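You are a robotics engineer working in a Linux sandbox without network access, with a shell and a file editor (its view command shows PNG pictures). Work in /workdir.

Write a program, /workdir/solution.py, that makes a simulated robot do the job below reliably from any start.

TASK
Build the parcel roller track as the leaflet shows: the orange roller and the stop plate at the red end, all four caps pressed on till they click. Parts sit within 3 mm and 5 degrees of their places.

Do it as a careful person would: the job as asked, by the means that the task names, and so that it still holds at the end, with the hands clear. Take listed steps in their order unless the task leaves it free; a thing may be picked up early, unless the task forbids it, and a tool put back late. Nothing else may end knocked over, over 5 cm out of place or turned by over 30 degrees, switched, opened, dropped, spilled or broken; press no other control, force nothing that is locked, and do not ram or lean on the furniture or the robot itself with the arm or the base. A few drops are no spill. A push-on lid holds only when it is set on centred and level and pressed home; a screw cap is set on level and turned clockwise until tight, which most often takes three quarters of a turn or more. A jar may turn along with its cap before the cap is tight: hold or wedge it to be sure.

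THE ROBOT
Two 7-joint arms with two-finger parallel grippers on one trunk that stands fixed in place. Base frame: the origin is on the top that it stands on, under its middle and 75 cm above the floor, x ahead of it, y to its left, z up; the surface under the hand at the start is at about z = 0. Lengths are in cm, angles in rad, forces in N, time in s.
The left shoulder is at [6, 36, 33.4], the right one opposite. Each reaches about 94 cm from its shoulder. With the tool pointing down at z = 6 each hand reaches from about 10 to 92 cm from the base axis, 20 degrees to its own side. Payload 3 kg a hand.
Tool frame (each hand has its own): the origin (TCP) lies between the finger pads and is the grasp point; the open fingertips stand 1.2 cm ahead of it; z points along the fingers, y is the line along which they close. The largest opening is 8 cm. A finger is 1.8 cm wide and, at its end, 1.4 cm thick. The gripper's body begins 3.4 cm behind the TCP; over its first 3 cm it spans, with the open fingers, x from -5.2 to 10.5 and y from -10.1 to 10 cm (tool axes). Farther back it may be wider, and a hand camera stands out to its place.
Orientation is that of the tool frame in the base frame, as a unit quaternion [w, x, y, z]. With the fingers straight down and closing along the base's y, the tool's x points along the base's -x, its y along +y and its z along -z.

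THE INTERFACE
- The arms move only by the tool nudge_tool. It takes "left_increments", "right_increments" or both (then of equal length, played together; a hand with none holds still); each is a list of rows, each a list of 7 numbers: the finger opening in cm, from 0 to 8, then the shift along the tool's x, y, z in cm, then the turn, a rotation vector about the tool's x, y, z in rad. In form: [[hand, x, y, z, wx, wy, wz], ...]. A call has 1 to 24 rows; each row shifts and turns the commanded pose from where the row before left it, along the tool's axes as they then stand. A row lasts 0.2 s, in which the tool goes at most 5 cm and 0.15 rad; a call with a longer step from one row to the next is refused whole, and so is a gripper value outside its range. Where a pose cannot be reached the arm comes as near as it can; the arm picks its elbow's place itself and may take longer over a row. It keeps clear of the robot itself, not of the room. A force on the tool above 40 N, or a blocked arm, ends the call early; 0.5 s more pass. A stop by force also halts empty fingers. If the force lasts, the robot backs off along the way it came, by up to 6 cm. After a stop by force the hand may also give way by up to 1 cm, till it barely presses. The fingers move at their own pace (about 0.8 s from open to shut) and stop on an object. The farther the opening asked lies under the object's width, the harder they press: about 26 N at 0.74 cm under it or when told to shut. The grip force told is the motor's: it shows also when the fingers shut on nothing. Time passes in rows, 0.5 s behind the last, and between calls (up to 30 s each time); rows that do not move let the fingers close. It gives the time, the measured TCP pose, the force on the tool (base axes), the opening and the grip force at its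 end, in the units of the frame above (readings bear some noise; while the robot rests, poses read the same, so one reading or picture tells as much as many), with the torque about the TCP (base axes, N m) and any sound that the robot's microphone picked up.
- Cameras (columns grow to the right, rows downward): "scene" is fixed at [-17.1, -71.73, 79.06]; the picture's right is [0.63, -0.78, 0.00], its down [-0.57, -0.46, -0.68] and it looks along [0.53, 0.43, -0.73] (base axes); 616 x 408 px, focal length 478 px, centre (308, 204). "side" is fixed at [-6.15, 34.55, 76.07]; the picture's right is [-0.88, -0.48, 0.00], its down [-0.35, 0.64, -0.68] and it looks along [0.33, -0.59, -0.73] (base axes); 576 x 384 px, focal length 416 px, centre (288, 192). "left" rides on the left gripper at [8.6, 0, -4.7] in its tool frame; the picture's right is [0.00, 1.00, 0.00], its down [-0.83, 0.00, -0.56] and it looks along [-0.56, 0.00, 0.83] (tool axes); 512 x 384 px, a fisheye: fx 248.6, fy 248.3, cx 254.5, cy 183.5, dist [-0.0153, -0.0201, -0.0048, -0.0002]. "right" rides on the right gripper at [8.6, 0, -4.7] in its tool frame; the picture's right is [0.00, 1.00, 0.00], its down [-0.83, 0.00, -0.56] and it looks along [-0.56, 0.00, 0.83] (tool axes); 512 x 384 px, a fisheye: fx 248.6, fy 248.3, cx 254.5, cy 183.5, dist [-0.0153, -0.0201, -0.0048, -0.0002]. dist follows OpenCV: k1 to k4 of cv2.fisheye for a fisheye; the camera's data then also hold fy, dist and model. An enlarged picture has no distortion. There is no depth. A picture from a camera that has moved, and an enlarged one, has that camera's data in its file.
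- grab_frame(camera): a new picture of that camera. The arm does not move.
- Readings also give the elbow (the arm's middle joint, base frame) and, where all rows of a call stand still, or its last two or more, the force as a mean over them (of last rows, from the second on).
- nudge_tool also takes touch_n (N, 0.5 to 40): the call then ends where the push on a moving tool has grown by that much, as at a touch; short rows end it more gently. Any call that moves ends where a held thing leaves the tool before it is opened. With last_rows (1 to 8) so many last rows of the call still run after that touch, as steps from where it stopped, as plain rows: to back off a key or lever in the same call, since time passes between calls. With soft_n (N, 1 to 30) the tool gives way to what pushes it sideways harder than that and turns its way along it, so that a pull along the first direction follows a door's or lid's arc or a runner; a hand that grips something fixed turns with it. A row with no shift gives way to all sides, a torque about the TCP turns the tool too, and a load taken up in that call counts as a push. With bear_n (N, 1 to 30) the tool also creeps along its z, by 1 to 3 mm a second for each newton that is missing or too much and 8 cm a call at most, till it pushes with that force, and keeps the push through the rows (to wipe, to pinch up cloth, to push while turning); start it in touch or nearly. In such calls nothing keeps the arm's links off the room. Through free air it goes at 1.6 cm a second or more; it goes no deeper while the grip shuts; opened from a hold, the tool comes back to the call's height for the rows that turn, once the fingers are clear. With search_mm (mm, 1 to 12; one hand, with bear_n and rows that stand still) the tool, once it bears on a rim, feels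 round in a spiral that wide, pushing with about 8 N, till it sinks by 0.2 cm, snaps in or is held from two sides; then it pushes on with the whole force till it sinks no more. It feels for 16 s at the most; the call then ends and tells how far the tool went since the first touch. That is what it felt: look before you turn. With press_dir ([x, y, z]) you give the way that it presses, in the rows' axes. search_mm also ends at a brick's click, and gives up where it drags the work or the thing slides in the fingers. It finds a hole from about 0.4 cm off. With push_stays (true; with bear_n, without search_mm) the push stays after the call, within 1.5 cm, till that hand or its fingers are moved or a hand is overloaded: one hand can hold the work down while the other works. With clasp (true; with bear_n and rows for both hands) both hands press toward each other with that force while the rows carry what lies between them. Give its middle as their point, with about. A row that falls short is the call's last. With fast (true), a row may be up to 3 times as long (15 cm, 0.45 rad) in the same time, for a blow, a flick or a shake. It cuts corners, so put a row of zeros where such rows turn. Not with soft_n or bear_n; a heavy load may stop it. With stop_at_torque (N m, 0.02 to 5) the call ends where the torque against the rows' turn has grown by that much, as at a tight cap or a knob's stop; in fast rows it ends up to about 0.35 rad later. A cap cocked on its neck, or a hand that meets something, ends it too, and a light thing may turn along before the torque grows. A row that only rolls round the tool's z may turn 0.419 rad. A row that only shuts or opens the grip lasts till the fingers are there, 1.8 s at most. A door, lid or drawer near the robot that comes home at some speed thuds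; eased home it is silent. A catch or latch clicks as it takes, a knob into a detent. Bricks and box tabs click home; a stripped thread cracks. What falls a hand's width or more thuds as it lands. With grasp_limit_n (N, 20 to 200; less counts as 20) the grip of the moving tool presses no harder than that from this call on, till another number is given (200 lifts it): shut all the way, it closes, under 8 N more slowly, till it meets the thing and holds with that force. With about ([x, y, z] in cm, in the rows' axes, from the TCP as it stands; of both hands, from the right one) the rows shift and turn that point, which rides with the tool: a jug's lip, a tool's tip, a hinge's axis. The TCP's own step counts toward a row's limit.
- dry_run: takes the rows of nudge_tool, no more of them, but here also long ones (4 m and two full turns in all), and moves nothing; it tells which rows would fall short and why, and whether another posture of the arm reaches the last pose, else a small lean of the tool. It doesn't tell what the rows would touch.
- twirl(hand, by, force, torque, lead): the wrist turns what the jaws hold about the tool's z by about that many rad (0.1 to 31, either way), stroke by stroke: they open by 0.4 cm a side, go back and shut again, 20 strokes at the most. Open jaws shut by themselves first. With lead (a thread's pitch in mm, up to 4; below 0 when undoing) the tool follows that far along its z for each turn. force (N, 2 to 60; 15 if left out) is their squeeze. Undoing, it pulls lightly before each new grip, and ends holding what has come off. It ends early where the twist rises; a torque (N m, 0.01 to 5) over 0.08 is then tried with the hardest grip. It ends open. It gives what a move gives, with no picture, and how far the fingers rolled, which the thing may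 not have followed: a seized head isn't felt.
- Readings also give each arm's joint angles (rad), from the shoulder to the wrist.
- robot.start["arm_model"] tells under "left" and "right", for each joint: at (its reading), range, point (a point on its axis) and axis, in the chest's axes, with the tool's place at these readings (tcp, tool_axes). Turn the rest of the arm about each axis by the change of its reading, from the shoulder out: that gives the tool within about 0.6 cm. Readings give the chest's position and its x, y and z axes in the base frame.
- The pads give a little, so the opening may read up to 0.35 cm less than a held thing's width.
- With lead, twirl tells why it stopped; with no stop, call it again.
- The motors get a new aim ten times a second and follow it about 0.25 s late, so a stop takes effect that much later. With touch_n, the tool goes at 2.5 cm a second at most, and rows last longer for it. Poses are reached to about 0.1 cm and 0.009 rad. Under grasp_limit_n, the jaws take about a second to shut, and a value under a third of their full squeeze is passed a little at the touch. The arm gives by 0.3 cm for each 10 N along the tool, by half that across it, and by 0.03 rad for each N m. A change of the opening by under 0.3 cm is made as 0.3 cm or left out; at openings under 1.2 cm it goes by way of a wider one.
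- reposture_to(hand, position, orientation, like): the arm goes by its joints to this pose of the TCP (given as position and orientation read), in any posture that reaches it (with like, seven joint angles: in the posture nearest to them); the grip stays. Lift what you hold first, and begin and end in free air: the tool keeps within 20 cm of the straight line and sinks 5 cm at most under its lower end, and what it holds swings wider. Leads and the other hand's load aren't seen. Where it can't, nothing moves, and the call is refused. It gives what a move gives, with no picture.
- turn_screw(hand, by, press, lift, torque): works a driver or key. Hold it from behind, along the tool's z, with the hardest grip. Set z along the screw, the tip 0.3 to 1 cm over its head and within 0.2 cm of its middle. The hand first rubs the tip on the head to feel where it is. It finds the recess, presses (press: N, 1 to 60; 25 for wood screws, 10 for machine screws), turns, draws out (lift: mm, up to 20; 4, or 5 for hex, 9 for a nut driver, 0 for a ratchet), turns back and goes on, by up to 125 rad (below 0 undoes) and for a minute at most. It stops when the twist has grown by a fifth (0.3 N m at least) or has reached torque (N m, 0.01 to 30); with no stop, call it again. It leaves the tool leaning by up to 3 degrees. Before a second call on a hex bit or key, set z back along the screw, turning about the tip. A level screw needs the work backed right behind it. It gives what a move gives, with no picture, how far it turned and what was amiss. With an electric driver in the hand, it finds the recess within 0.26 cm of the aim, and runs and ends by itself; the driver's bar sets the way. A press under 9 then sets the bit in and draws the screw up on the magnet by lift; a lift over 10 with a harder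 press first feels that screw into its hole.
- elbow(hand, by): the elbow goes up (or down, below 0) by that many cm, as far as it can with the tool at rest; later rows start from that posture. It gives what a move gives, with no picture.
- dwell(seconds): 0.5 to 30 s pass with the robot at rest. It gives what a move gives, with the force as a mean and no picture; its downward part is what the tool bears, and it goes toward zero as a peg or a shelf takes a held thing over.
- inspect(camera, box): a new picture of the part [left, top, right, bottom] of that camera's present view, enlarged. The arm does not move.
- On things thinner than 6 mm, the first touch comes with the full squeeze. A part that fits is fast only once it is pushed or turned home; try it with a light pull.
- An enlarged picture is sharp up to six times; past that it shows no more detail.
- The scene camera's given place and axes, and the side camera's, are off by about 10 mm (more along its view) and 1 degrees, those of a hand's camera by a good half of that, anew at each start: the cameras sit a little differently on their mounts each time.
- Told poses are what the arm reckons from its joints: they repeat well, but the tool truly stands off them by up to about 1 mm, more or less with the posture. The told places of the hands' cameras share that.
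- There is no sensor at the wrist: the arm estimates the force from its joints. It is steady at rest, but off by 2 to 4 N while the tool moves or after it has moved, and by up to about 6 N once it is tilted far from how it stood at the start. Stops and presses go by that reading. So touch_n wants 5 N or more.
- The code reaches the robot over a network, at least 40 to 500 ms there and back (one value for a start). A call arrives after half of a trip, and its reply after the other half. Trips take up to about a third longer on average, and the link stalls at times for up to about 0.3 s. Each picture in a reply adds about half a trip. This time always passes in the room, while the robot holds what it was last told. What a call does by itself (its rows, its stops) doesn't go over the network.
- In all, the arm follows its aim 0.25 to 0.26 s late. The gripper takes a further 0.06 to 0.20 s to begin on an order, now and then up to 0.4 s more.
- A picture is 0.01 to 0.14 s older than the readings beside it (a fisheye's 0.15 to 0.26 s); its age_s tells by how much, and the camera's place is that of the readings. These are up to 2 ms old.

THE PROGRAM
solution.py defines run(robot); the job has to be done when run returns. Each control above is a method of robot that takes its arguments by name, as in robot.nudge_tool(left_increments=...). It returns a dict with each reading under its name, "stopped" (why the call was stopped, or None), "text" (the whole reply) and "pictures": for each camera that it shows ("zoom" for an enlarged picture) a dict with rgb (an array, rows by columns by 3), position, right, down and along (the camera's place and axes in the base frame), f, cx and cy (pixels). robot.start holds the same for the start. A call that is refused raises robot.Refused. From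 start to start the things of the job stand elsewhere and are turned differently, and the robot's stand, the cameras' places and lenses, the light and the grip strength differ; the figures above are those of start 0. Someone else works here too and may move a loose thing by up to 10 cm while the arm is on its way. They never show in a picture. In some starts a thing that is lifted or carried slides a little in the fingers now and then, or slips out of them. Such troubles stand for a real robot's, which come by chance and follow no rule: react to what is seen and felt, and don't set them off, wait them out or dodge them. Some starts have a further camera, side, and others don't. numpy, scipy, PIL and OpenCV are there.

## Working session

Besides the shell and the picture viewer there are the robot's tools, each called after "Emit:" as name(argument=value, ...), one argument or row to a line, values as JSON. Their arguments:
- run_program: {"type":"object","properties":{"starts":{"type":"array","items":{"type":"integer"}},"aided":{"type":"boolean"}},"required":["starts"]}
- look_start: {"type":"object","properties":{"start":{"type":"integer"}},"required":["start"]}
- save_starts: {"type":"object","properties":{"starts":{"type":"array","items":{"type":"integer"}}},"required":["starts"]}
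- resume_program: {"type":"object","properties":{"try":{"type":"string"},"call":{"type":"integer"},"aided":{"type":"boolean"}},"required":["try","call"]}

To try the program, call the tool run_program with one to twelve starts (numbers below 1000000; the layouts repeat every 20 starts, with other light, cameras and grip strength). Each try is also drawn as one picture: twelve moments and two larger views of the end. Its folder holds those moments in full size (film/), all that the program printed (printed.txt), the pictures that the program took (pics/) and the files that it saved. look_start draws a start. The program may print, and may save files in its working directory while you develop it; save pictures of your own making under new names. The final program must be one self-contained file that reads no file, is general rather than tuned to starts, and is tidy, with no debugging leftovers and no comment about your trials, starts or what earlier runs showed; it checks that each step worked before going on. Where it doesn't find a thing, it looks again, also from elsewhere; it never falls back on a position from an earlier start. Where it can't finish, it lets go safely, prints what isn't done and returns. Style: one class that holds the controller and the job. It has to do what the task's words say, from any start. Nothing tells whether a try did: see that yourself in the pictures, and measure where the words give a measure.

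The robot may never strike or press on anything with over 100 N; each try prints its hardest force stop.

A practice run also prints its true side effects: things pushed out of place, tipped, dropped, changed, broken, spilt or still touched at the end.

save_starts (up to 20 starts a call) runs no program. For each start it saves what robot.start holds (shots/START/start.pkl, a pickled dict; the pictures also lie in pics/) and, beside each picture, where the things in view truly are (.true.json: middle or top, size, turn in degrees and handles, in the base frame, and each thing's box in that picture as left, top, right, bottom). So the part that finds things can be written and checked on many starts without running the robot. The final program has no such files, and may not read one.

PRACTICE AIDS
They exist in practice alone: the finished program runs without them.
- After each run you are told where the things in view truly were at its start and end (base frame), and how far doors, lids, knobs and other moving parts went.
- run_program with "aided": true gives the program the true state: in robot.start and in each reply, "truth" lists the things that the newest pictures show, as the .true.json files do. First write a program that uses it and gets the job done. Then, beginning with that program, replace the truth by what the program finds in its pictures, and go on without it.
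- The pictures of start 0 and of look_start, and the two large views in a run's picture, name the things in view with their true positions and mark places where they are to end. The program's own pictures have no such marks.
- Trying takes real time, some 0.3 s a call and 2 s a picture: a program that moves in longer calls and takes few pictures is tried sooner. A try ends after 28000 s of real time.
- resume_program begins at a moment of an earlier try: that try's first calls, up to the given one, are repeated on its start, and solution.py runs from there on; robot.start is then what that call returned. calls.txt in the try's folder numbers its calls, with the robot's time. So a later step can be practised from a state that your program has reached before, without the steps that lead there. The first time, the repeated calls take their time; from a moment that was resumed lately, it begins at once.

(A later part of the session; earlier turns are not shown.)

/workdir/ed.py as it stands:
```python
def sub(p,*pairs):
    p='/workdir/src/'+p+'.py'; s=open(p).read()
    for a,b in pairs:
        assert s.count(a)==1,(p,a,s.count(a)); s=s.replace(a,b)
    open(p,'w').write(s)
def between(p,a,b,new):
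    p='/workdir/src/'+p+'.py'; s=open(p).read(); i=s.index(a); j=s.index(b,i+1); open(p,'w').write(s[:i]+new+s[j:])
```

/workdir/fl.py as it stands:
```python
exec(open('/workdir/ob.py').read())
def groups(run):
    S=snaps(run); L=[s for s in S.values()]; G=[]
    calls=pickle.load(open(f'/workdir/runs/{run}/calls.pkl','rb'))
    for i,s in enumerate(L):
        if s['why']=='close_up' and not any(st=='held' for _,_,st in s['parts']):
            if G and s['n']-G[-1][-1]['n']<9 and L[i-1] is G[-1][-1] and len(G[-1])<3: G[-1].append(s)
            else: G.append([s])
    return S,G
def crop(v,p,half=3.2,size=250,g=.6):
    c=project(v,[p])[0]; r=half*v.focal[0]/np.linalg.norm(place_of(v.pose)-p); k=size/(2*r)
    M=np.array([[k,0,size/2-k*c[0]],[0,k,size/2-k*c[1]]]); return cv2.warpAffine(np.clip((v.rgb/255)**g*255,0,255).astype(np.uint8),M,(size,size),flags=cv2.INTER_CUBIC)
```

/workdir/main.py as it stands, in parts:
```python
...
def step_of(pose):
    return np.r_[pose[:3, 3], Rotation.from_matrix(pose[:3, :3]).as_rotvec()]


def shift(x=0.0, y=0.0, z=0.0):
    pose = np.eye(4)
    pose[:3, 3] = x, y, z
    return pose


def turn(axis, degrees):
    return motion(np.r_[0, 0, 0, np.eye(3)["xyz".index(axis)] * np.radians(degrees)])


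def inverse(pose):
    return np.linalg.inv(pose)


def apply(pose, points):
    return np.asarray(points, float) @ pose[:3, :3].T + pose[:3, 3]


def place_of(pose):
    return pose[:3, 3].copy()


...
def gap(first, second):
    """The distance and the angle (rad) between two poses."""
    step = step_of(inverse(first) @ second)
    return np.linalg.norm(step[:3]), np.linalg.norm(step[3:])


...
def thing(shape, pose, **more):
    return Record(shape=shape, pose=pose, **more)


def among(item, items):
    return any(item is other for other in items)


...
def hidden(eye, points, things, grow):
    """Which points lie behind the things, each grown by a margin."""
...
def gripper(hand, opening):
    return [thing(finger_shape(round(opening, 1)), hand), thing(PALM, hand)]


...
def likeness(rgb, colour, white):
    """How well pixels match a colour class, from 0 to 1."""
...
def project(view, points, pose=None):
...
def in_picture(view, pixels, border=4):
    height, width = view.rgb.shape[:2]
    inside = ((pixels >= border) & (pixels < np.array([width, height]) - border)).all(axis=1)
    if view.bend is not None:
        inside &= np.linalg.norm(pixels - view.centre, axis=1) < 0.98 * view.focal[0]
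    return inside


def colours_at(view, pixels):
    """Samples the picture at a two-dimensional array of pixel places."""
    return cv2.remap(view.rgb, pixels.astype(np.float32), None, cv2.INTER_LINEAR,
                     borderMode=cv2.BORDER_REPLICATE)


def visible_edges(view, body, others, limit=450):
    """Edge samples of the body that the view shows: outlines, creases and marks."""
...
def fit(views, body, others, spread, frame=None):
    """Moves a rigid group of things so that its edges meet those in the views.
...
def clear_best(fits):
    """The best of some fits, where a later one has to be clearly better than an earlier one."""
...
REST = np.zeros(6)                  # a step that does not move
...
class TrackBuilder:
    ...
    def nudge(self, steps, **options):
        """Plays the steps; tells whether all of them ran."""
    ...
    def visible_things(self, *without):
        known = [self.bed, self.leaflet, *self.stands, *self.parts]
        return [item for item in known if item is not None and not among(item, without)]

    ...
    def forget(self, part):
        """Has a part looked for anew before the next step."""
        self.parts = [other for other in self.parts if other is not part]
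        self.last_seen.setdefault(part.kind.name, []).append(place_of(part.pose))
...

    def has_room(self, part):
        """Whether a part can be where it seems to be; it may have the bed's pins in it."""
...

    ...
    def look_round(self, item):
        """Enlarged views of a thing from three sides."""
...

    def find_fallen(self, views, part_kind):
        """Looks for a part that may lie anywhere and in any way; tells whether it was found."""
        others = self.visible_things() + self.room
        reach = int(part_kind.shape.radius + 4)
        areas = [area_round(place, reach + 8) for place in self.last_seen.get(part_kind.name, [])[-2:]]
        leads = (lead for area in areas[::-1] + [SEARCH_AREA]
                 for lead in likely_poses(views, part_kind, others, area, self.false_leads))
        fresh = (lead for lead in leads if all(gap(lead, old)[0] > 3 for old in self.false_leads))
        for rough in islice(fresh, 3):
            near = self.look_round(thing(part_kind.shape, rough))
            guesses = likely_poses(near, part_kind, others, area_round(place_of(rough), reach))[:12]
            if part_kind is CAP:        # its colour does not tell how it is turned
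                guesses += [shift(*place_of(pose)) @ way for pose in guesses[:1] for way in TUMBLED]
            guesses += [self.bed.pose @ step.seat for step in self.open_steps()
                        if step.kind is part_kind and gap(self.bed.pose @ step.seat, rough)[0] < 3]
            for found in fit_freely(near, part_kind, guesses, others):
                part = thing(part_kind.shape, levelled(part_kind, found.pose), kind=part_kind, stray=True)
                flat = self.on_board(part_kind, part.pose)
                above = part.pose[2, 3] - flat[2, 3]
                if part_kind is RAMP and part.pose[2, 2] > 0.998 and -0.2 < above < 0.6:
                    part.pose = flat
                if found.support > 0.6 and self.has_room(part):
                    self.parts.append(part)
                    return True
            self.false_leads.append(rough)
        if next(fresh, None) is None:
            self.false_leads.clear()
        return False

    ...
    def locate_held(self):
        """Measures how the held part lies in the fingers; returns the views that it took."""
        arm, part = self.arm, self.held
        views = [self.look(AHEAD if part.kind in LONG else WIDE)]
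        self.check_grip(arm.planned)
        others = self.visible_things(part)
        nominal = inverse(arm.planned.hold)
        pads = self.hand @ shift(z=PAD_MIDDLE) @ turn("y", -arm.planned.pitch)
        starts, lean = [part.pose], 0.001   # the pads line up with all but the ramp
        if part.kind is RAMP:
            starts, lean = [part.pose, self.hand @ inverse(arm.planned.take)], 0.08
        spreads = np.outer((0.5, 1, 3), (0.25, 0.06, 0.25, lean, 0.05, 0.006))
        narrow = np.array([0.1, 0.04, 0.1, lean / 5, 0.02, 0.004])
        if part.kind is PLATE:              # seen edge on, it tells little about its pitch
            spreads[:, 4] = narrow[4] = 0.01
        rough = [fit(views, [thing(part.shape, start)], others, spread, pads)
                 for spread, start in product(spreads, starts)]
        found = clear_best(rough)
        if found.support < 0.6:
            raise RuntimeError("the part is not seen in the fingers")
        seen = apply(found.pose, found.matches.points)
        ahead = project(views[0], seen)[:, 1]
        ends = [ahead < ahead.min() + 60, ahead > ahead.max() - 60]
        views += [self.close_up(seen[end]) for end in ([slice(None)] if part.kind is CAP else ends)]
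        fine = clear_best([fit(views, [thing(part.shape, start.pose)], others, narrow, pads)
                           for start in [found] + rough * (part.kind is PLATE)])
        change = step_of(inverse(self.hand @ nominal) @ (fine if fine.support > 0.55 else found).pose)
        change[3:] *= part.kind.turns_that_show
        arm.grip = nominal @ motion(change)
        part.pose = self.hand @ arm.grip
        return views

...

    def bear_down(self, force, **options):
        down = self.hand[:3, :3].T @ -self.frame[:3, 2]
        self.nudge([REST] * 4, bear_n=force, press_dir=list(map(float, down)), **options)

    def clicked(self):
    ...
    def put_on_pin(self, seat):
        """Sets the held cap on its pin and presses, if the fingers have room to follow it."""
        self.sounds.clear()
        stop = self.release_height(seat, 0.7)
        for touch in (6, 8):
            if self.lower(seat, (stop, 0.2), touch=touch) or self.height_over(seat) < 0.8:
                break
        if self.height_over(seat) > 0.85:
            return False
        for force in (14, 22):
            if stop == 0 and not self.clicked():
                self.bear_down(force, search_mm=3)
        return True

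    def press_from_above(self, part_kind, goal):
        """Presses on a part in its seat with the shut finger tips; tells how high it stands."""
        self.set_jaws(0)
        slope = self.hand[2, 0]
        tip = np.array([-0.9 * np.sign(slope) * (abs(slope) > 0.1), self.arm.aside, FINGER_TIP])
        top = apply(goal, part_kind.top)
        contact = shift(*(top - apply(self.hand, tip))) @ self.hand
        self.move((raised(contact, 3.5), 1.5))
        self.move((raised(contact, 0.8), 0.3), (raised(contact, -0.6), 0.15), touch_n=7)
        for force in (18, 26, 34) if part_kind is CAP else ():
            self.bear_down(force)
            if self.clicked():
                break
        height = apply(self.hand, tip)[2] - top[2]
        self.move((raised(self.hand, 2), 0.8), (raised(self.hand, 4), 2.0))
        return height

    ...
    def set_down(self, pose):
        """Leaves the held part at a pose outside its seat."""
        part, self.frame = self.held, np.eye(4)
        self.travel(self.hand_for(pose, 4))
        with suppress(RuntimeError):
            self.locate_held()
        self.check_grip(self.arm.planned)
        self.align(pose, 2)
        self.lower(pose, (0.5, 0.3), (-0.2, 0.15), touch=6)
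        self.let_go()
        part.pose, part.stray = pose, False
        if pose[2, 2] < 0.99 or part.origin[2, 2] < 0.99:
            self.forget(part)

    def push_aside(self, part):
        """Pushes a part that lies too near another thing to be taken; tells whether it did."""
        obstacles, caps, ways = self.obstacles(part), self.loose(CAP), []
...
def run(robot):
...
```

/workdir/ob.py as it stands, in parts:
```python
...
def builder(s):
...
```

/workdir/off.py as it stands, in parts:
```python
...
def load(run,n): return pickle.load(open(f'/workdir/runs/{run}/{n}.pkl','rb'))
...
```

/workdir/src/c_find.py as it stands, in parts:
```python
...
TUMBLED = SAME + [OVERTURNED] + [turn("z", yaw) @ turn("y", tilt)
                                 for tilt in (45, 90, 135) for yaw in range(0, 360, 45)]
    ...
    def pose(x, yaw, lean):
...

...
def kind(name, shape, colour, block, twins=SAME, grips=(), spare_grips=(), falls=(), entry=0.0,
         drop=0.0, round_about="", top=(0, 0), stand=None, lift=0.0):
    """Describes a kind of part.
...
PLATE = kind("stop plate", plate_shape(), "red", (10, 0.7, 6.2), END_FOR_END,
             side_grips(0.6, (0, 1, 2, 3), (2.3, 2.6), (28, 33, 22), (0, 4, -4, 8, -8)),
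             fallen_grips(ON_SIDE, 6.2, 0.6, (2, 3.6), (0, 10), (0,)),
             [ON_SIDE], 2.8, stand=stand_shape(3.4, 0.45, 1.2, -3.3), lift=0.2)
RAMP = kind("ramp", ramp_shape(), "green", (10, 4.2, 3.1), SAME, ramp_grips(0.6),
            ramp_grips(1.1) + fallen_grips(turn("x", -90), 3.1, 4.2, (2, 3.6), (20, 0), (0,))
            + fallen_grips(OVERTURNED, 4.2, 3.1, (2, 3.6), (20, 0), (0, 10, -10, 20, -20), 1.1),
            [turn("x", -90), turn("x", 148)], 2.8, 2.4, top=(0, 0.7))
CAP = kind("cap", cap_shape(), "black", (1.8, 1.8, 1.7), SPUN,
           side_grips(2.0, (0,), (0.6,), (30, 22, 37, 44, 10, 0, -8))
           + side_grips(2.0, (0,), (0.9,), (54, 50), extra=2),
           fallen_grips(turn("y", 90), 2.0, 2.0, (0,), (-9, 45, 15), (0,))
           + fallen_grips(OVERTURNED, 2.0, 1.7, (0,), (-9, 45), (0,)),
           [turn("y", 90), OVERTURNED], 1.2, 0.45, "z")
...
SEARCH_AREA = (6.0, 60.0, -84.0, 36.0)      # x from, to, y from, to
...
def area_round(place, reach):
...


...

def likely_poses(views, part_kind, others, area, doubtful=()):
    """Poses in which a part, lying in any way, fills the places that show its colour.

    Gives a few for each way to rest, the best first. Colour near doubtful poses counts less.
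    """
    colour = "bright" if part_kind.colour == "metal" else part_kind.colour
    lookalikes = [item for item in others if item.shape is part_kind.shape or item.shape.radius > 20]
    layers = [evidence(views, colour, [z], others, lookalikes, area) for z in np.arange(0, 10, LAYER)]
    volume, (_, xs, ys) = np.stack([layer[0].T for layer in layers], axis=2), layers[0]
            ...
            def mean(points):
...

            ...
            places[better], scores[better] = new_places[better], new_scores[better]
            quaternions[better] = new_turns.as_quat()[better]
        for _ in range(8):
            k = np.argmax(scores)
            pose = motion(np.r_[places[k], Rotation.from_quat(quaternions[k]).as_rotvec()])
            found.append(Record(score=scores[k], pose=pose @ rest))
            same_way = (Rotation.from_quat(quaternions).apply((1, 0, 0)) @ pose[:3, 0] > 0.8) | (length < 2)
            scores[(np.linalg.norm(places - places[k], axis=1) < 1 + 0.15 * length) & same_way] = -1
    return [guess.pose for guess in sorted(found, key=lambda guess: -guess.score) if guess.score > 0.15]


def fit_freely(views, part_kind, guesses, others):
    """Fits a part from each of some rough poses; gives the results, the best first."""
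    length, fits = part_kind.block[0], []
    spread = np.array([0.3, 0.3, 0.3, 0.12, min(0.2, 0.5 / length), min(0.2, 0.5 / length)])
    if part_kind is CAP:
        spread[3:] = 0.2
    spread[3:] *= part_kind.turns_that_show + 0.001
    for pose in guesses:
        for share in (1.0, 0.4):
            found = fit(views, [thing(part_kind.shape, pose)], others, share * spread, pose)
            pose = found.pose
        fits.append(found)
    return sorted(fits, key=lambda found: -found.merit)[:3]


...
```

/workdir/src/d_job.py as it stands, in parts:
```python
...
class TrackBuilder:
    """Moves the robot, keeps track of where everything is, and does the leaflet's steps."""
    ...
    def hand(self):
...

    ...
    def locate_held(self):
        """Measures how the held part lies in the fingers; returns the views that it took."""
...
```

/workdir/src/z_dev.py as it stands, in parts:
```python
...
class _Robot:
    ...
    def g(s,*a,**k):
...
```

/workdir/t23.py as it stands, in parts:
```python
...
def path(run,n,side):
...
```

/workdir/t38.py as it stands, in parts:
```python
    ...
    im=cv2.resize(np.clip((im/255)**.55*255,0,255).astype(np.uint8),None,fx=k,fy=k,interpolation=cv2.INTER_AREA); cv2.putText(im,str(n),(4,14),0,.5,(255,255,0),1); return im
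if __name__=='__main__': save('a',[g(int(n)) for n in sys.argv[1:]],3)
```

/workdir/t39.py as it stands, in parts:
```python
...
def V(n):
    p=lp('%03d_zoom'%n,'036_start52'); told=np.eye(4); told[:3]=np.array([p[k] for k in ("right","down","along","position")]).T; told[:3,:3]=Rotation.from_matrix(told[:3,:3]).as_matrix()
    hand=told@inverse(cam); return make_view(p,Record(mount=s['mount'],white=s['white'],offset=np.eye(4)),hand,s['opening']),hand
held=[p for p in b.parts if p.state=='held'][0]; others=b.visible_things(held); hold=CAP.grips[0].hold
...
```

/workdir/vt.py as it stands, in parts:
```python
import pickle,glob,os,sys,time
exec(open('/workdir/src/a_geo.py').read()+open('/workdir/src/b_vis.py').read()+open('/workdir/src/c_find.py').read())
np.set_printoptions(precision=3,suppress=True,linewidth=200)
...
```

View /workdir/v/a.png

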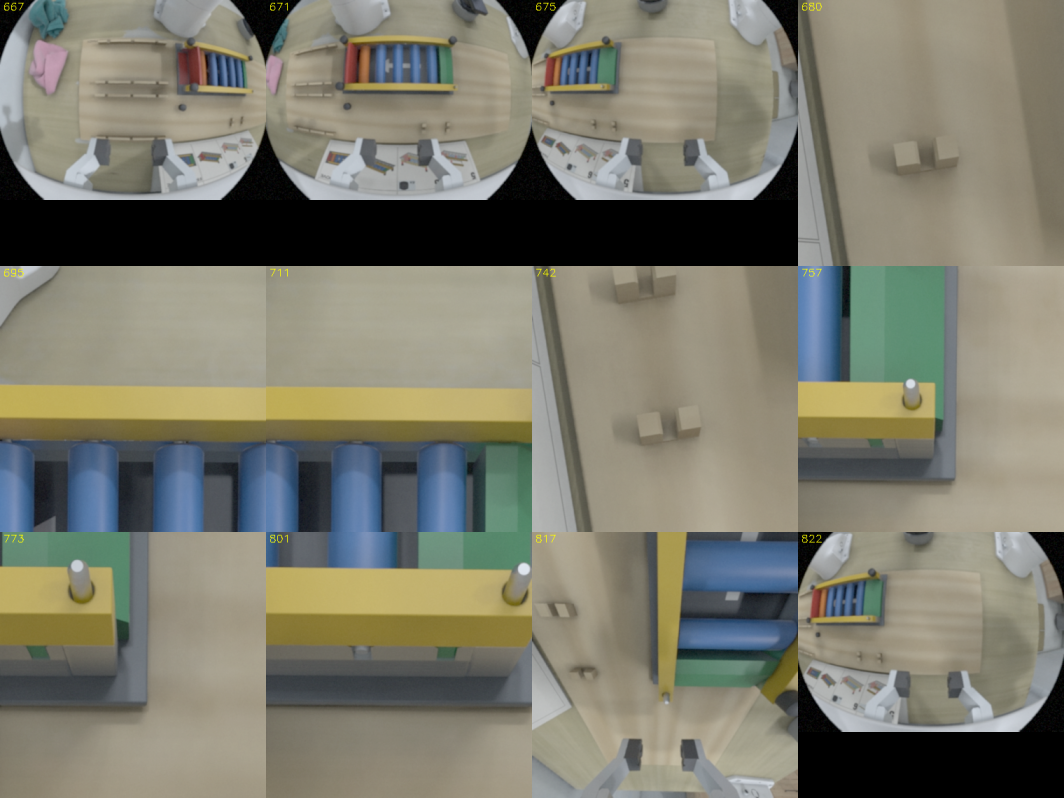

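```bash
cd /workdir && ls runs/036_start52/pics | grep png | awk -F_ '$1>825 {print $1 substr($2,1,1)}' | sort -n | tr '\n' ' ' | cut -c1-900; cat > t41.py <<'EOF'
exec(open('/workdir/t39.py').read().split("held=[")[0].replace("p=lp('%03d_zoom'%n,'036_start52')","p=lp(os.path.basename(glob.glob('/workdir/runs/036_start52/pics/%03d_*.png'%n)[0])[:-4],'036_start52')").replace("s['opening'])","8.0)"))
b.parts=[p for p in b.parts if p.state!='held']
for p in b.visible_things():
    if p is not b.leaflet and not among(p,b.stands): p.pose=shift(.08,-.02)@p.pose
others=b.visible_things()+b.room
src=open('/workdir/src/c_find.py').read(); a=src.index('def likely_poses'); 
exec(src[a:src.index('def fit_freely')].replace('likely_poses','lp2').replace('[guess.pose for guess','[guess for guess'))
def fill(views,pose,kind=CAP):
    item=thing(kind.shape,pose); out=[]
    for v in views:
        e=visible_edges(v,[item],others); 
        pts=apply(pose,kind.shape.points*0.6); pts=pts[~hidden(place_of(v.pose),pts,others,.08)]; px=project(v,pts); px=px[in_picture(v,px)]
        if len(px): out.append(likeness(colours_at(v,px[None]),kind.colour,v.white).mean())
    return np.round(out,2)
if __name__=='__main__':
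  views=[V(n)[0] for n in (667,671,675)]
  for area in (area_round((29.4,-9,0),13),SEARCH_AREA):
    t=time.time(); L=lp2(views,CAP,others,area); print('%.0fs'%(time.time()-t),*['%.2f%s'%(g.score,place_of(g.pose).round(0)) for g in L[:12]])
  for ns in ((680,685,690),(695,701,706),(711,716,721),(742,747,752),(757,762,767),(773,778,783),(801,806,811)):
    near=[V(n)[0] for n in ns]
    rays=[(place_of(v.pose),v.pose[:3,:3]@np.r_[(np.array(v.rgb.shape[1::-1])/2-v.centre)/v.focal,1]) for v in near]
    A=sum(np.eye(3)-np.outer(d,d)/(d@d) for o,d in rays); c=np.linalg.solve(A,sum((np.eye(3)-np.outer(d,d)/(d@d))@o for o,d in rays))
    L=lp2(near,CAP,others,area_round(c,5)); G=[g.pose for g in L[:12]]; G+=[shift(*place_of(p))@w for p in G[:1] for w in TUMBLED]
    print(ns[0],c.round(0),'%.2f'%L[0].score if L else None,*['%.2f/%d%s room%d fill%s'%(f.support,f.merit,place_of(f.pose).round(1),b.has_room(thing(CAP.shape,f.pose)),fill(near,f.pose)) for f in fit_freely(near,CAP,G,others)[:2]])
EOF
python t41.py
```

```text
826r 830r 835z 840z 845z 850z 855z 861z 871z 879r 883r 887r 892z 897z 903z 908z 913z 918z 923z 928z 933z 940r 944r 948r 954z 959z 964z 969z 974z 979z 984z 989z 994z 999r 1003r 1008r 1013z 1018z 1023z 1028z 1033z 1038z 1043z 1048z 1053z 1060r 1065r 1069r 1074z 1079z 1084z 1089r 1093r 1097r 1102z 1107z 1112z 1118z 1126z 1127z 1128z 1135z 1136z 1137z 1144z 1145z 1146z 1153z 1154z 1155z 1162z 1163z 1164z 1174z 1175z 1176z 1184z 1185z 1186z 1198z 1199z 1208r 1212r 1216r 1221z 1226z 1231z 1236z 1241z 1247z 1252z 1257z 1262z 1269r 1273r 1277r 1282z 1287z 1292z 1297z 1302z 1307z 1313z 1318z 1323z 1328r 1332r 1336r 1341z 1346z 1351z 1356z 1361z 1366z 1371z 1376z 1381z 1389r 1393r 1397r 1402z 1407z 1412z 1417z 1422z 1427z 1432r 1436r 1440r 1445z 1450z 1455z 1461z 1466z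 1471z 1476r 1480r 1484r 1489z 1494z 1499z 1504r 1508r 1512r 1517z 1522z 1527z 
3s 0.48[42. -2. 10.] 0.48[42. -2.  9.] 0.47[42. -2. 10.] 0.42[42. -2.  9.] 0.42[ 42. -18.   9.] 0.42[42. -2.  9.] 0.40[ 42. -18.  11.] 0.40[ 42. -18.  11.] 0.40[ 42. -18.  10.] 0.39[ 42. -18.   9.] 0.36[ 42. -18.   9.] 0.31[ 42. -14.  11.]
13s 0.76[ 35. -38.   2.] 0.72[ 35. -38.   2.] 0.72[ 35. -38.   2.] 0.71[ 52. -45.   1.] 0.69[ 51. -45.   1.] 0.68[ 51. -45.   1.] 0.67[ 51. -45.   2.] 0.65[ 50. -45.   4.] 0.63[ 49. -45.   4.] 0.63[ 49. -46.   4.] 0.61[ 48. -45.   2.] 0.61[ 15. -83.  10.]
680 [ 40. -17.   4.] 0.28 0.00/-46[ 40.4 -17.3   0.6] room0 fill[0. 0. 0.] 0.02/-55[ 45.2 -15.3   4.8] room1 fill[0.02 0.   0.59]
695 [ 19. -22.   9.] 0.24 0.25/-24[ 22.1 -21.3  10. ] room1 fill[0.62 0.26 1.  ] 0.28/-33[ 22.  -21.4  10.2] room1 fill[0.63 0.24 1.  ]
711 [ 19. -17.   9.] 0.25 0.62/4[ 16.9 -18.7   0.9] room0 fill[0.45] 0.00/0[ 17.  -20.7   0.9] room0 fill[0.77]
742 [ 41. -10.   4.] 0.24 0.00/-46[46.6 -9.1  1. ] room1 fill[0.   0.   0.66] 0.02/-53[ 46.  -13.5   0.5] room0 fill[0.02 0.21 0.02]
757 [ 30. -10.   7.] 0.23 0.56/12[30.5 -9.3  0.6] room0 fill[] 0.75/8[30.1 -9.3  1. ] room0 fill[0.48 0.86]
773 [31. -9.  4.] 0.31 0.50/1[ 27.6 -14.6   7.2] room1 fill[1.] 0.48/0[ 27.8 -14.6   7.2] room1 fill[1.]
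801 [ 31. -14.   4.] 0.22 0.61/17[29.8 -8.6  4.9] room1 fill[0.98] 0.54/14[ 30.5 -10.9   0.6] room1 fill[]
```

```bash
cd /workdir && grep -l "find_fallen .* True" runs/*/log.txt | tail -22 | cut -d/ -f2 > /tmp/rl; cat > t42.py <<'EOF'
exec(open('/workdir/fl.py').read())
import re
from multiprocessing import Pool
def one(run):
    out=[]
    try: S,G=groups(run)
    except Exception as e: return out
    n=0
    for l in open(f'/workdir/runs/{run}/log.txt'):
        m=re.match(r'  #(\d+)',l)
        if m: n=int(m[1])
        m=re.match(r'find_fallen (.*) True .*?\[(.*?)\]',l)
        if m:
            g=[g for g in G if g[-1]['n']<=n+3]
            if not g: continue
            g=g[-1]; k=KN[m[1]]; p=np.array(m[2].split(),float); later=[s for s in S.values() if s['n']>g[-1]['n']]
            c=[q for s in later[:2] for nm,q,st in s['parts'] if nm==k.name and np.linalg.norm(place_of(q)-p)<.05]
            if not c: continue
            b=builder(g[0]); f=fit_freely([sv(s) for s in g],k,c[:1],b.visible_things()+b.room)[0]
            out.append((k.name,f.merit,round(float(f.support),2),len(g),run[1:3]+run[9:],p.round(0).tolist()))
    return out
R=sorted(x for o in Pool(4).map(one,open('/tmp/rl').read().split()) for x in o)
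for k in KN:
    r=[x for x in R if x[0]==k]; print(k,[x[1] for x in r]); [print('   ',x[1:]) for x in r[:4] if x[1]<70]
EOF
timeout 560 python t42.py
```

```text
rail [21, 219, 417, 984, 1032, 1069, 1072, 1087, 1087, 1089, 1092, 1093, 1095, 1100, 1102, 1102, 1102, 1109, 1111, 1114, 1115, 1120, 1126, 1130, 1202, 1208, 1212, 1215]
    (21, 0.84, 2, '2915', [14.0, -27.0, 7.0])
guide bar [0, 0, 2, 54, 58, 108, 240, 767, 1027, 1042, 1051, 1055, 1064, 1119, 1124, 1160, 1177, 1181, 1187, 1189, 1190, 1203, 1207, 1246]
    (0, 0.0, 1, '2916', [32.0, 15.0, 2.0])
    (0, 0.0, 3, '2916', [32.0, 15.0, 2.0])
    (2, 0.62, 1, '2915', [33.0, 10.0, 2.0])
    (54, 0.94, 3, '2915', [33.0, 10.0, 2.0])
blue roller [348, 500, 517, 528, 547, 554, 564]
orange roller []
stop plate [26, 33, 46, 58, 65, 67, 69, 70, 71, 76, 107, 128, 211, 232, 247, 517, 536, 635, 718, 723, 728]
    (26, 0.52, 1, '2917', [24.0, -35.0, 5.0])
    (33, 0.71, 1, '2917', [25.0, -36.0, 5.0])
    (46, 0.85, 1, '2917', [27.0, -35.0, 8.0])
    (58, 0.87, 1, '2917', [25.0, -36.0, 5.0])
ramp [394, 452, 459, 465, 475, 475, 482, 493, 497, 527, 558, 569, 570, 576, 624, 691, 696, 719, 726]
cap [28, 46, 59, 61, 68, 76, 97, 106, 112, 118, 127, 140, 140, 150, 153, 155, 163, 164, 165, 168, 168, 169, 170, 172, 175, 177, 184, 184, 188, 197, 199, 201, 208, 210, 215, 224]
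    (28, 0.79, 3, '2918', [35.0, -15.0, 1.0])
    (46, 0.65, 3, '3018', [35.0, -10.0, 2.0])
    (59, 0.72, 3, '2812', [36.0, -12.0, 1.0])
    (61, 0.98, 1, '2812', [44.0, -23.0, 1.0])
```

```bash
cd /workdir && cat > /tmp/e.py <<'EOF'
import sys; sys.path.insert(0,'/workdir')
from ed import *
sub('d_job',
("""        starts, lean = [part.pose], 0.001   # the pads line up with all but the ramp
        if part.kind is RAMP:
            starts, lean = [part.pose, self.hand @ inverse(arm.planned.take)], 0.08
""","""        lean = 0.08 if part.kind is RAMP else 0.001     # the pads line up with all but the ramp
        starts = [part.pose]
        if part.kind in (RAMP, CAP):
            starts.append(self.hand @ shift(y=arm.aside) @ inverse(arm.planned.take))
"""),
("""        fine = clear_best([fit(views, [thing(part.shape, start.pose)], others, narrow, pads)
                           for start in [found] + rough * (part.kind is PLATE)])
""","""        rivals = rough if part.kind in (PLATE, CAP) else []     # only a close-up tells these apart
        fine = clear_best([fit(views, [thing(part.shape, start.pose)], others, narrow, pads)
                           for start in [found, *rivals]])
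"""),
("""        if pose[2, 2] < 0.99 or part.origin[2, 2] < 0.99:
            self.forget(part)
""","""        if pose[2, 2] < 0.99 or part.origin[2, 2] < 0.99:
            self.forget(part)
        elif not among(part, self.parts):
            self.parts.append(part)
"""))
between('d_job','    def find_fallen(self','            near = self.look_round(','''    def leads(self, views, part_kind, others):
        """Rough poses for a missing part, by turns near where it was last seen and anywhere."""
        places = self.last_seen.get(part_kind.name, [])[::-1][:2]
        areas = [area_round(place, part_kind.shape.radius // 1 + 12) for place in places] + [SEARCH_AREA]
        for area in areas * 2:
            fresh = [lead for lead in likely_poses(views, part_kind, others, area, self.false_leads)
                     if all(gap(lead, old)[0] > 3 for old in self.false_leads)]
            yield from fresh[:1]
        if len(fresh) < 2:
            self.false_leads.clear()

    def find_fallen(self, views, part_kind):
        """Looks for a part that may lie anywhere and in any way; tells whether it was found."""
        others = self.visible_things() + self.room
        reach = int(part_kind.shape.radius + 4)
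        for rough in self.leads(views, part_kind, others):
''')
EOF
cat ed.py; grep -n "def area_round" -A6 src/c_find.py; grep -v "^[0-9]* [0-9.]* s [a-z_]*$" runs/036_start44/calls.txt | head
```

```text
def sub(p,*pairs):
    p='/workdir/src/'+p+'.py'; s=open(p).read()
    for a,b in pairs:
        assert s.count(a)==1,(p,a,s.count(a)); s=s.replace(a,b)
    open(p,'w').write(s)
def between(p,a,b,new):
    p='/workdir/src/'+p+'.py'; s=open(p).read(); i=s.index(a); j=s.index(b,i+1); open(p,'w').write(s[:i]+new+s[j:])
167:def area_round(place, reach):
168-    x, y, _ = np.round(place)
169-    return x - reach, x + reach, y - reach, y + reach
170-
171-
172-def beyond(area, places):
173-    """How far places lie outside an area."""
```

```bash
cd /workdir && sed -i 's/        if len(fresh) < 2:$/        if len(fresh) < 2 or len(self.false_leads) > 15:      # the rejected ones get another look/; s/part_kind.shape.radius \/\/ 1 + 12/int(part_kind.shape.radius) + 12/' /tmp/e.py && cat >> /tmp/e.py <<'EOF'
sub('d_job',("""        if next(fresh, None) is None:
            self.false_leads.clear()
""",""),("if found.support > 0.6 and self.has_room(part):","if found.support > 0.6 and found.merit > 20 and self.has_room(part):"))
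EOF
python /tmp/e.py && grep -n "def leads(" -A38 src/d_job.py; awk 'length>110 {print FILENAME": "FNR": "length}' src/[a-d]_*.py; cat src/drops.py mkd.sh
cat > t43.py <<'EOF'
exec(open('/workdir/t41.py').read().split("if __name__")[0])
views=[V(n)[0] for n in (667,671,675)]; b.last_seen={'cap':[np.array([29.4,-9,9.])]}
for r in b.leads(views,CAP,others): print(place_of(r).round(1)); b.false_leads.append(r)
# the grip, starting from the wrong belief
for n in (580,590,609):
    (w,hand),(z,_)=V(n),V(n+1)
    for v in (w,z): v.gripper=gripper(hand,s['opening'])
    TrackBuilder.hand=property(lambda s:hand); TrackBuilder.opening=property(lambda q:s['opening']); TrackBuilder.pose_of=lambda s,a:hand
    b.look=lambda *a:w; b.close_up=lambda *a:z; a=b.arm; a.planned=CAP.grips[0]; a.aside=0.0
    a.held=thing(CAP.shape,hand@inverse(a.planned.hold)@shift(-.36,0,.58)@turn('y',-14),kind=CAP); b.locate_held()
    st=step_of(a.planned.hold@a.grip); print(n,st[:3].round(2),np.degrees(st[3:]).round(1))
EOF
python t43.py
```

```text
448:    def leads(self, views, part_kind, others):
449-        """Rough poses for a missing part, by turns near where it was last seen and anywhere."""
450-        places = self.last_seen.get(part_kind.name, [])[::-1][:2]
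451-        areas = [area_round(place, int(part_kind.shape.radius) + 12) for place in places] + [SEARCH_AREA]
452-        for area in areas * 2:
453-            fresh = [lead for lead in likely_poses(views, part_kind, others, area, self.false_leads)
454-                     if all(gap(lead, old)[0] > 3 for old in self.false_leads)]
455-            yield from fresh[:1]
456-        if len(fresh) < 2 or len(self.false_leads) > 15:      # the rejected ones get another look
457-            self.false_leads.clear()
458-
459-    def find_fallen(self, views, part_kind):
460-        """Looks for a part that may lie anywhere and in any way; tells whether it was found."""
461-        others = self.visible_things() + self.room
462-        reach = int(part_kind.shape.radius + 4)
463-        for rough in self.leads(views, part_kind, others):
464-            near = self.look_round(thing(part_kind.shape, rough))
465-            guesses = likely_poses(near, part_kind, others, area_round(place_of(rough), reach))[:12]
466-            if part_kind is CAP:        # its colour does not tell how it is turned
467-                guesses += [shift(*place_of(pose)) @ way for pose in guesses[:1] for way in TUMBLED]
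468-            guesses += [self.bed.pose @ step.seat for step in self.open_steps()
469-                        if step.kind is part_kind and gap(self.bed.pose @ step.seat, rough)[0] < 3]
470-            for found in fit_freely(near, part_kind, guesses, others):
471-                part = thing(part_kind.shape, levelled(part_kind, found.pose), kind=part_kind, stray=True)
472-                flat = self.on_board(part_kind, part.pose)
473-                above = part.pose[2, 3] - flat[2, 3]
474-                if part_kind is RAMP and part.pose[2, 2] > 0.998 and -0.2 < above < 0.6:
475-                    part.pose = flat
476-                if found.support > 0.6 and found.merit > 20 and self.has_room(part):
477-                    self.parts.append(part)
478-                    return True
479-            self.false_leads.append(rough)
480-        return False
481-
482-    def still_there(self, views, part):
483-        found = fit(best_views(views, place_of(part.pose), 2), [part], self.visible_things(part),
484-                    (0.12, 0.12, 0.1, 0.004, 0.004, 0.008))
485-        off = misfit(part.kind, found.pose, part.pose).max()
486-        if among(part, self.built()):
def _scenario(b):
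    rng=np.random.default_rng(int(abs(b.robot.start['right_position'][0])*1000)+SALT)
    todo=KINDS_TO_DROP(rng); print('drops',todo)      # (kind, caller, fraction)
    orig=b.nudge
    def nudge(steps,**o):
        who=_sys._getframe(2).f_code.co_name
        hit=[t for t in todo if b.held is not None and t[0]==b.held.kind.name][:1]
        if hit and hit[0][1]==who and len(steps)>3:
            todo.remove(hit[0]); name,_,share=hit[0]; cut=max(0,int((len(steps)-3)*share)); arm=b.arm
            r=rows(arm,steps[:cut+2][-24:]); 
            if cut+2>24: orig(steps[:cut+2-24])
            for row in r[arm.side+'_increments'][-3:]: row[0]=min(8,b.opening+0.6)
            b.take_reading(b.robot.nudge_tool(**r,**o)); print('DROP',who,_pp(b.held))
            orig([REST]); raise RuntimeError("the part slipped in the fingers")
        return orig(steps,**o)
    b.nudge=nudge
    if PUSH:
        plan_for=b.plan_for; state=[0]
        def pf(parts,goal):
            if parts[0].kind is BAR and state[0]==0: state[0]=1; return None
            if parts[0].kind is BAR and state[0]==1:
                state[0]=2; part=[p for p in parts if p.stray][0]; keep=b.usable_grips
                b.usable_grips=lambda p,g:keep(p,[x for x in g if abs(x.hold[0,3])>12.5]); r=b.plan_regrip(part,goal); b.usable_grips=keep; return r
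            return plan_for(parts,goal)
        b.plan_for=pf
    b.build()
#!/bin/bash
# mkd.sh salt 'python expr of rng' : dev build with injected drops
cd /workdir; ./mk.sh >/dev/null; python - "$1" "$2" "$3" <<'P'
import sys
s=open('solution.py').read().replace('#SCENARIO','PUSH=%s\nSALT=%s\nKINDS_TO_DROP=lambda rng:%s\n'%(sys.argv[3] or 0,sys.argv[1],sys.argv[2])+open('src/drops.py').read()); open('solution.py','w').write(s)
P
python -c "import solution;print('ok')"
[41.9 -1.8  9.9]
[ 34.7 -37.8   1.7]
[ 42.  -18.1   9.2]
[ 51.7 -44.8   0.8]
580 [ 0.   -0.01 -0.  ] [-0.   0.2  0. ]
590 [-0.   -0.01  0.  ] [-0.   0.2  0. ]
609 [ 0.   -0.01 -0.  ] [-0.   0.1  0. ]
```

```bash
cd /workdir && for r in 036_start44 037_start44; do echo $r; awk '{d=$2-p; p=$2; if($1>395){ if($4=="nudge_tool") printf "%.1f ", d; else if($4=="inspect") printf "i"; else if($4=="dry_run" && d>2) printf "\n[%d] ", $1}}' runs/$r/calls.txt; echo; done; grep -n "workable_plan.*cap" runs/037_start44/log.txt | cut -c1-170
```

```text
036_start44
4.8 i1.8 2.5 1.0 1.7 4.9 iii2.4 2.5 iii2.8 0.9 2.0 i1.3 i1.9 
[428] 5.1 3.7 i1.8 2.6 1.2 1.7 3.3 iii1.8 2.0 1.1 2.0 1.1 1.0 3.8 1.3 1.7 i1.4 i
[466] 3.3 i1.8 2.8 1.1 1.8 4.2 iii2.1 0.9 1.0 2.5 5.9 5.1 1.0 2.0 i1.3 i1.9 
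[498] 4.5 i1.8 2.7 1.0 1.7 3.4 iii2.1 2.4 3.5 1.4 1.9 1.2 0.9 3.8 1.4 1.3 1.8 i1.4 i2.0 
[533] 4.1 i1.8 2.6 0.9 1.8 4.1 iii2.1 2.4 4.9 1.0 1.9 i1.4 i4.4 2.8 2.8 2.8 2.0 
037_start44
4.8 i1.8 2.6 0.9 1.7 5.0 iii2.2 2.6 iii3.1 1.0 1.9 i1.4 i2.0 
[430] 5.1 2.0 1.9 1.9 1.9 1.9 3.8 i1.8 2.6 1.1 1.8 3.4 iii1.9 1.9 1.0 1.9 1.2 0.9 3.8 1.3 1.8 i1.3 i2.0 
[484] 3.3 i1.8 2.8 1.1 1.7 4.2 iii2.0 2.5 5.6 5.1 1.0 1.9 i1.4 i2.0 
[514] 4.6 i1.7 2.6 0.9 1.8 3.3 iii1.9 1.0 2.5 5.1 1.0 1.9 i1.3 i2.0 
[544] 3.7 i1.8 2.9 1.0 1.7 4.1 iii2.0 0.9 1.7 1.2 2.1 1.2 iii2.0 1.8 2.0 5.1 1.0 1.9 i1.3 i4.3 2.7 2.7 2.8 2.0 
261:workable_plan right cap[34.76 -38.04 1.43] y-0.4 t0.0 cost 9.4 take[34.88 -38.24 2.52][-60 50 0] put[17.95 -37.46 8.83][-10 50 -0] hold[0.23 0.00 1.09][0 50 0] (10.6s
286:workable_plan right cap[37.03 -12.02 1.43] y0.3 t0.0 cost 2.1 take[37.16 -11.94 2.29][30 30 -0] put[17.69 -10.47 8.09][90 30 0] hold[0.15 0.00 0.86][0 30 0] (8.7s)
307:workable_plan right cap[34.76 -32.53 1.43] y0.3 t0.0 cost 3.1 take[34.91 -32.53 2.29][0 30 0] put[29.54 -37.51 8.09][-40 30 -0] hold[0.15 0.00 0.86][0 30 0] (5.6s)
328:workable_plan right cap[36.86 -18.03 1.43] y-0.6 t0.0 cost 2.1 take[36.99 -17.95 2.29][29 30 0] put[29.39 -10.46 8.03][90 30 0] hold[0.15 0.00 0.86][0 30 0] (4.0s)
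```

```bash
cd /workdir && sed -n '511,522p' runs/036_start44/calls.txt | tr '\n' ';'; cat > solution.py <<'EOF'
def run(robot):
    print(" | ".join(l for l in robot.start["text"].splitlines() if not l.startswith(("left", "chest", "right joint", "right_joint", "right_elbow")))[:900])
EOF
```

```text
511 644.7 s inspect;512 644.8 s inspect;513 646.9 s nudge_tool;514 649.3 s nudge_tool;515 652.8 s nudge_tool;516 654.2 s nudge_tool;517 656.1 s nudge_tool;518 657.3 s nudge_tool;519 658.2 s nudge_tool;520 662.0 s nudge_tool;521 663.4 s nudge_tool;522 664.7 s nudge_tool;
```

Emit:
resume_program(
  try="036_start44",
  call=516,
)

```text
start 44: the program ran to its end; ended at 654 s after 0 calls; force stops 1, the hardest at 55 N; side effects: none; picture: runs/038_start44/film.png
truly, at the start (base frame, cm): slotted rail middle [25.3, -4.9, 2.0], turned 179.0 degrees; yellow guide bar middle [29.8, 6.4, 1.7], turned 0.0 degrees; slotted rail middle [29.8, 1.2, 2.0], turned 0.0 degrees; yellow guide bar middle [29.8, 11.6, 1.7], turned 0.0 degrees; blue roller middle [22.4, -45.6, 2.1], turned -90.0 degrees; blue roller middle [22.4, -58.6, 2.1], turned -90.0 degrees; blue roller middle [37.2, -45.6, 2.1], turned -90.0 degrees; blue roller middle [37.2, -52.1, 2.1], turned -90.0 degrees; orange brake roller middle [22.4, -52.1, 2.1], turned -90.0 degrees; red stop plate middle [40.3, -13.5, 3.9], turned 0.0 degrees; green ramp middle [39.2, -33.0, 2.2], turned 0.0 degrees; push cap middle [37.1, -12.0, 1.5], turned 77.0 degrees; push cap middle [36.9, -18.0, 1.5], turned 5.0 degrees; push cap middle [34.8, -32.5, 1.5], turned -90.0 degrees; push cap middle [34.8, -38.0, 1.5], turned -90.0 degrees; track leaflet middle [55.2, -24.0, 13.3], turned -90.0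 degrees
truly, at the end (base frame, cm): slotted rail middle [29.3, -24.2, 2.8], turned 90.0 degrees; yellow guide bar middle [17.7, -24.1, 5.3], turned 89.0 degrees; slotted rail middle [17.6, -24.1, 2.8], turned 90.0 degrees; yellow guide bar middle [29.3, -24.0, 5.3], turned -91.0 degrees; blue roller middle [23.6, -15.5, 3.3], turned -91.0 degrees; blue roller middle [23.5, -19.8, 3.3], turned -90.0 degrees; blue roller middle [23.6, -24.1, 3.3], turned -91.0 degrees; blue roller middle [23.5, -28.5, 3.3], turned -90.0 degrees; orange brake roller middle [23.4, -32.8, 3.3], turned -90.0 degrees; red stop plate middle [23.5, -35.7, 4.5], turned -90.0 degrees; green ramp middle [23.6, -11.4, 3.0], turned -90.0 degrees; push cap middle [17.7, -10.6, 7.3], turned 136.0 degrees; push cap middle [36.9, -18.0, 1.5], turned 5.0 degrees; push cap middle [29.2, -37.5, 7.4], turned -130.0 degrees; push cap middle [17.6, -37.4, 7.3], turned -41.0 degrees; track board middle [29.8, -24.0, 1.3], turned -90.0 degrees
truly, parts that move: right drawer of the table slides from 0 (shut) to 310 (open) mm: 0 at the start, 0 to 0 on the way, 0 at the end
clock: 654.2 | right_position: [29.52, -37.67, 7.64] | right_orientation: [-0.253, 0.327, 0.906, 0.092] | right_contact_force: [-1.9, -0.6, 1.4] | right_mean force: [-3.01, -0.75, 4.55] | right_torque: [0.13, -0.15, 0.05] | right_opening: 2.41 | right_grip_force: 0.1 | heard: pop | stops so far: 1, the hardest at 55 N
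```

Emit:
resume_program(
  try="036_start44",
  call=515,
)

```text
start 44: the program ran to its end; ended at 653 s after 0 calls; force stops 1, the hardest at 55 N; side effects: track cap2 is still touched; picture: runs/039_start44/film.png
truly, at the start (base frame, cm): slotted rail middle [25.3, -4.9, 2.0], turned 179.0 degrees; yellow guide bar middle [29.8, 6.4, 1.7], turned 0.0 degrees; slotted rail middle [29.8, 1.2, 2.0], turned 0.0 degrees; yellow guide bar middle [29.8, 11.6, 1.7], turned 0.0 degrees; blue roller middle [22.4, -45.6, 2.1], turned -90.0 degrees; blue roller middle [22.4, -58.6, 2.1], turned -90.0 degrees; blue roller middle [37.2, -45.6, 2.1], turned -90.0 degrees; blue roller middle [37.2, -52.1, 2.1], turned -90.0 degrees; orange brake roller middle [22.4, -52.1, 2.1], turned -90.0 degrees; red stop plate middle [40.3, -13.5, 3.9], turned 0.0 degrees; green ramp middle [39.2, -33.0, 2.2], turned 0.0 degrees; push cap middle [37.1, -12.0, 1.5], turned 77.0 degrees; push cap middle [36.9, -18.0, 1.5], turned 5.0 degrees; push cap middle [34.8, -32.5, 1.5], turned -90.0 degrees; push cap middle [34.8, -38.0, 1.5], turned -90.0 degrees; track leaflet middle [55.2, -24.0, 13.3], turned -90.0 degrees
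truly, at the end (base frame, cm): slotted rail middle [29.4, -24.1, 2.8], turned 90.0 degrees; yellow guide bar middle [17.7, -24.1, 5.3], turned 90.0 degrees; slotted rail middle [17.7, -24.1, 2.8], turned 90.0 degrees; yellow guide bar middle [29.3, -24.0, 5.3], turned -90.0 degrees; blue roller middle [23.6, -15.5, 3.3], turned -90.0 degrees; blue roller middle [23.6, -19.8, 3.3], turned -90.0 degrees; blue roller middle [23.6, -24.1, 3.3], turned -91.0 degrees; blue roller middle [23.5, -28.4, 3.3], turned -90.0 degrees; orange brake roller middle [23.4, -32.7, 3.3], turned -90.0 degrees; red stop plate middle [23.5, -35.7, 4.5], turned -90.0 degrees; green ramp middle [23.6, -11.4, 3.0], turned -90.0 degrees; push cap middle [17.7, -10.6, 7.3], turned 136.0 degrees; push cap middle [36.9, -18.0, 1.5], turned 5.0 degrees; push cap middle [29.2, -37.5, 7.3], turned -130.0 degrees; push cap middle [17.6, -37.4, 7.3], turned -41.0 degrees; track board middle [29.8, -24.0, 1.3], turned -90.0 degrees
truly, parts that move: right drawer of the table slides from 0 (shut) to 310 (open) mm: 0 at the start, 0 to 0 on the way, 0 at the end
clock: 652.8 | right_position: [29.53, -37.67, 7.64] | right_orientation: [-0.254, 0.327, 0.906, 0.093] | right_contact_force: [-4.6, 0.4, 2.1] | right_mean force: [-2.55, -0.47, 12.72] | right_torque: [0.03, -0.24, 0.1] | right_opening: 1.93 | right_grip_force: 43.7 | the right tool went since the first touch: [-0.13, -0.16, -0.56] | heard: snap | stops so far: 1, the hardest at 55 N | stopped in row 4 (right hand): the force on the tool passed its limit at 55 N (the readings are from after the stop); the commanded pose is now the measured one
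```

```bash
cd /workdir && cat > t44.py <<'EOF'
import pickle,glob,re,sys,numpy as np
R=[]
for f in sorted(glob.glob('runs/*/calls.pkl')):
    if not re.search(sys.argv[1],f): continue
    C=pickle.load(open(f,'rb')); last=None
    for i,(n,k,o) in enumerate(C):
        if isinstance(o,str) or n!='nudge_tool': continue
        side='right' if 'right_increments' in k else 'left'
        if 'bear_n' in k and o[side+'_opening']>1 and last is not None:
            d=np.subtract(o[side+'_position'],last[side+'_position']); F=np.array(o[side+'_contact_force'])
            R.append((k['bear_n'],np.hypot(*d[:2]),d[2],np.hypot(*F[:2]),'snap' in o['text'],'passed its limit' in o['text'],'pop' in (C[i+1][2]['text'] if not isinstance(C[i+1][2],str) else '')))
        last=o
R=np.array(R,float)
for f in sorted(set(R[:,0])):
    r=R[R[:,0]==f]; print(f,len(r),'drift',np.percentile(r[:,1],[50,90,100]).round(2),'sink',np.percentile(r[:,2],[0,50,100]).round(2),'Flat',np.percentile(r[:,3],[50,90,100]).round(0),'snap',r[:,4].sum(),'stops',r[:,5].sum(),'pops',r[:,6].sum())
EOF
python t44.py '/03[1-7]_'
```

```text
8.0 1 drift [0.77 0.77 0.77] sink [-1.42 -1.42 -1.42] Flat [5. 5. 5.] snap 1.0 stops 1.0 pops 0.0
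14.0 52 drift [0.05 0.1  0.17] sink [-0.18 -0.08  0.03] Flat [2. 4. 7.] snap 24.0 stops 1.0 pops 0.0
22.0 26 drift [0.05 0.08 0.1 ] sink [-0.44 -0.12 -0.04] Flat [2. 3. 3.] snap 22.0 stops 0.0 pops 0.0
```

```bash
cd /workdir && python - <<'EOF'
from ed import *
sub('d_job',("self.bear_down(force, search_mm=3)","self.bear_down(force)"),
("""    def bear_down(self, force, **options):
        down = self.hand[:3, :3].T @ -self.frame[:3, 2]
        self.nudge([REST] * 4, bear_n=force, press_dir=list(map(float, down)), **options)
""","""    def bear_down(self, force):
        down = self.hand[:3, :3].T @ -self.frame[:3, 2]
        self.nudge([REST] * 4, bear_n=force, press_dir=list(map(float, down)))
"""))
EOF
./mkd.sh 41 '[("cap", ["travel","align","travel"][rng.integers(3)], rng.uniform(.3,1)), ("cap", "travel", rng.uniform(.2,1))]' 0
```

```text
ok
```

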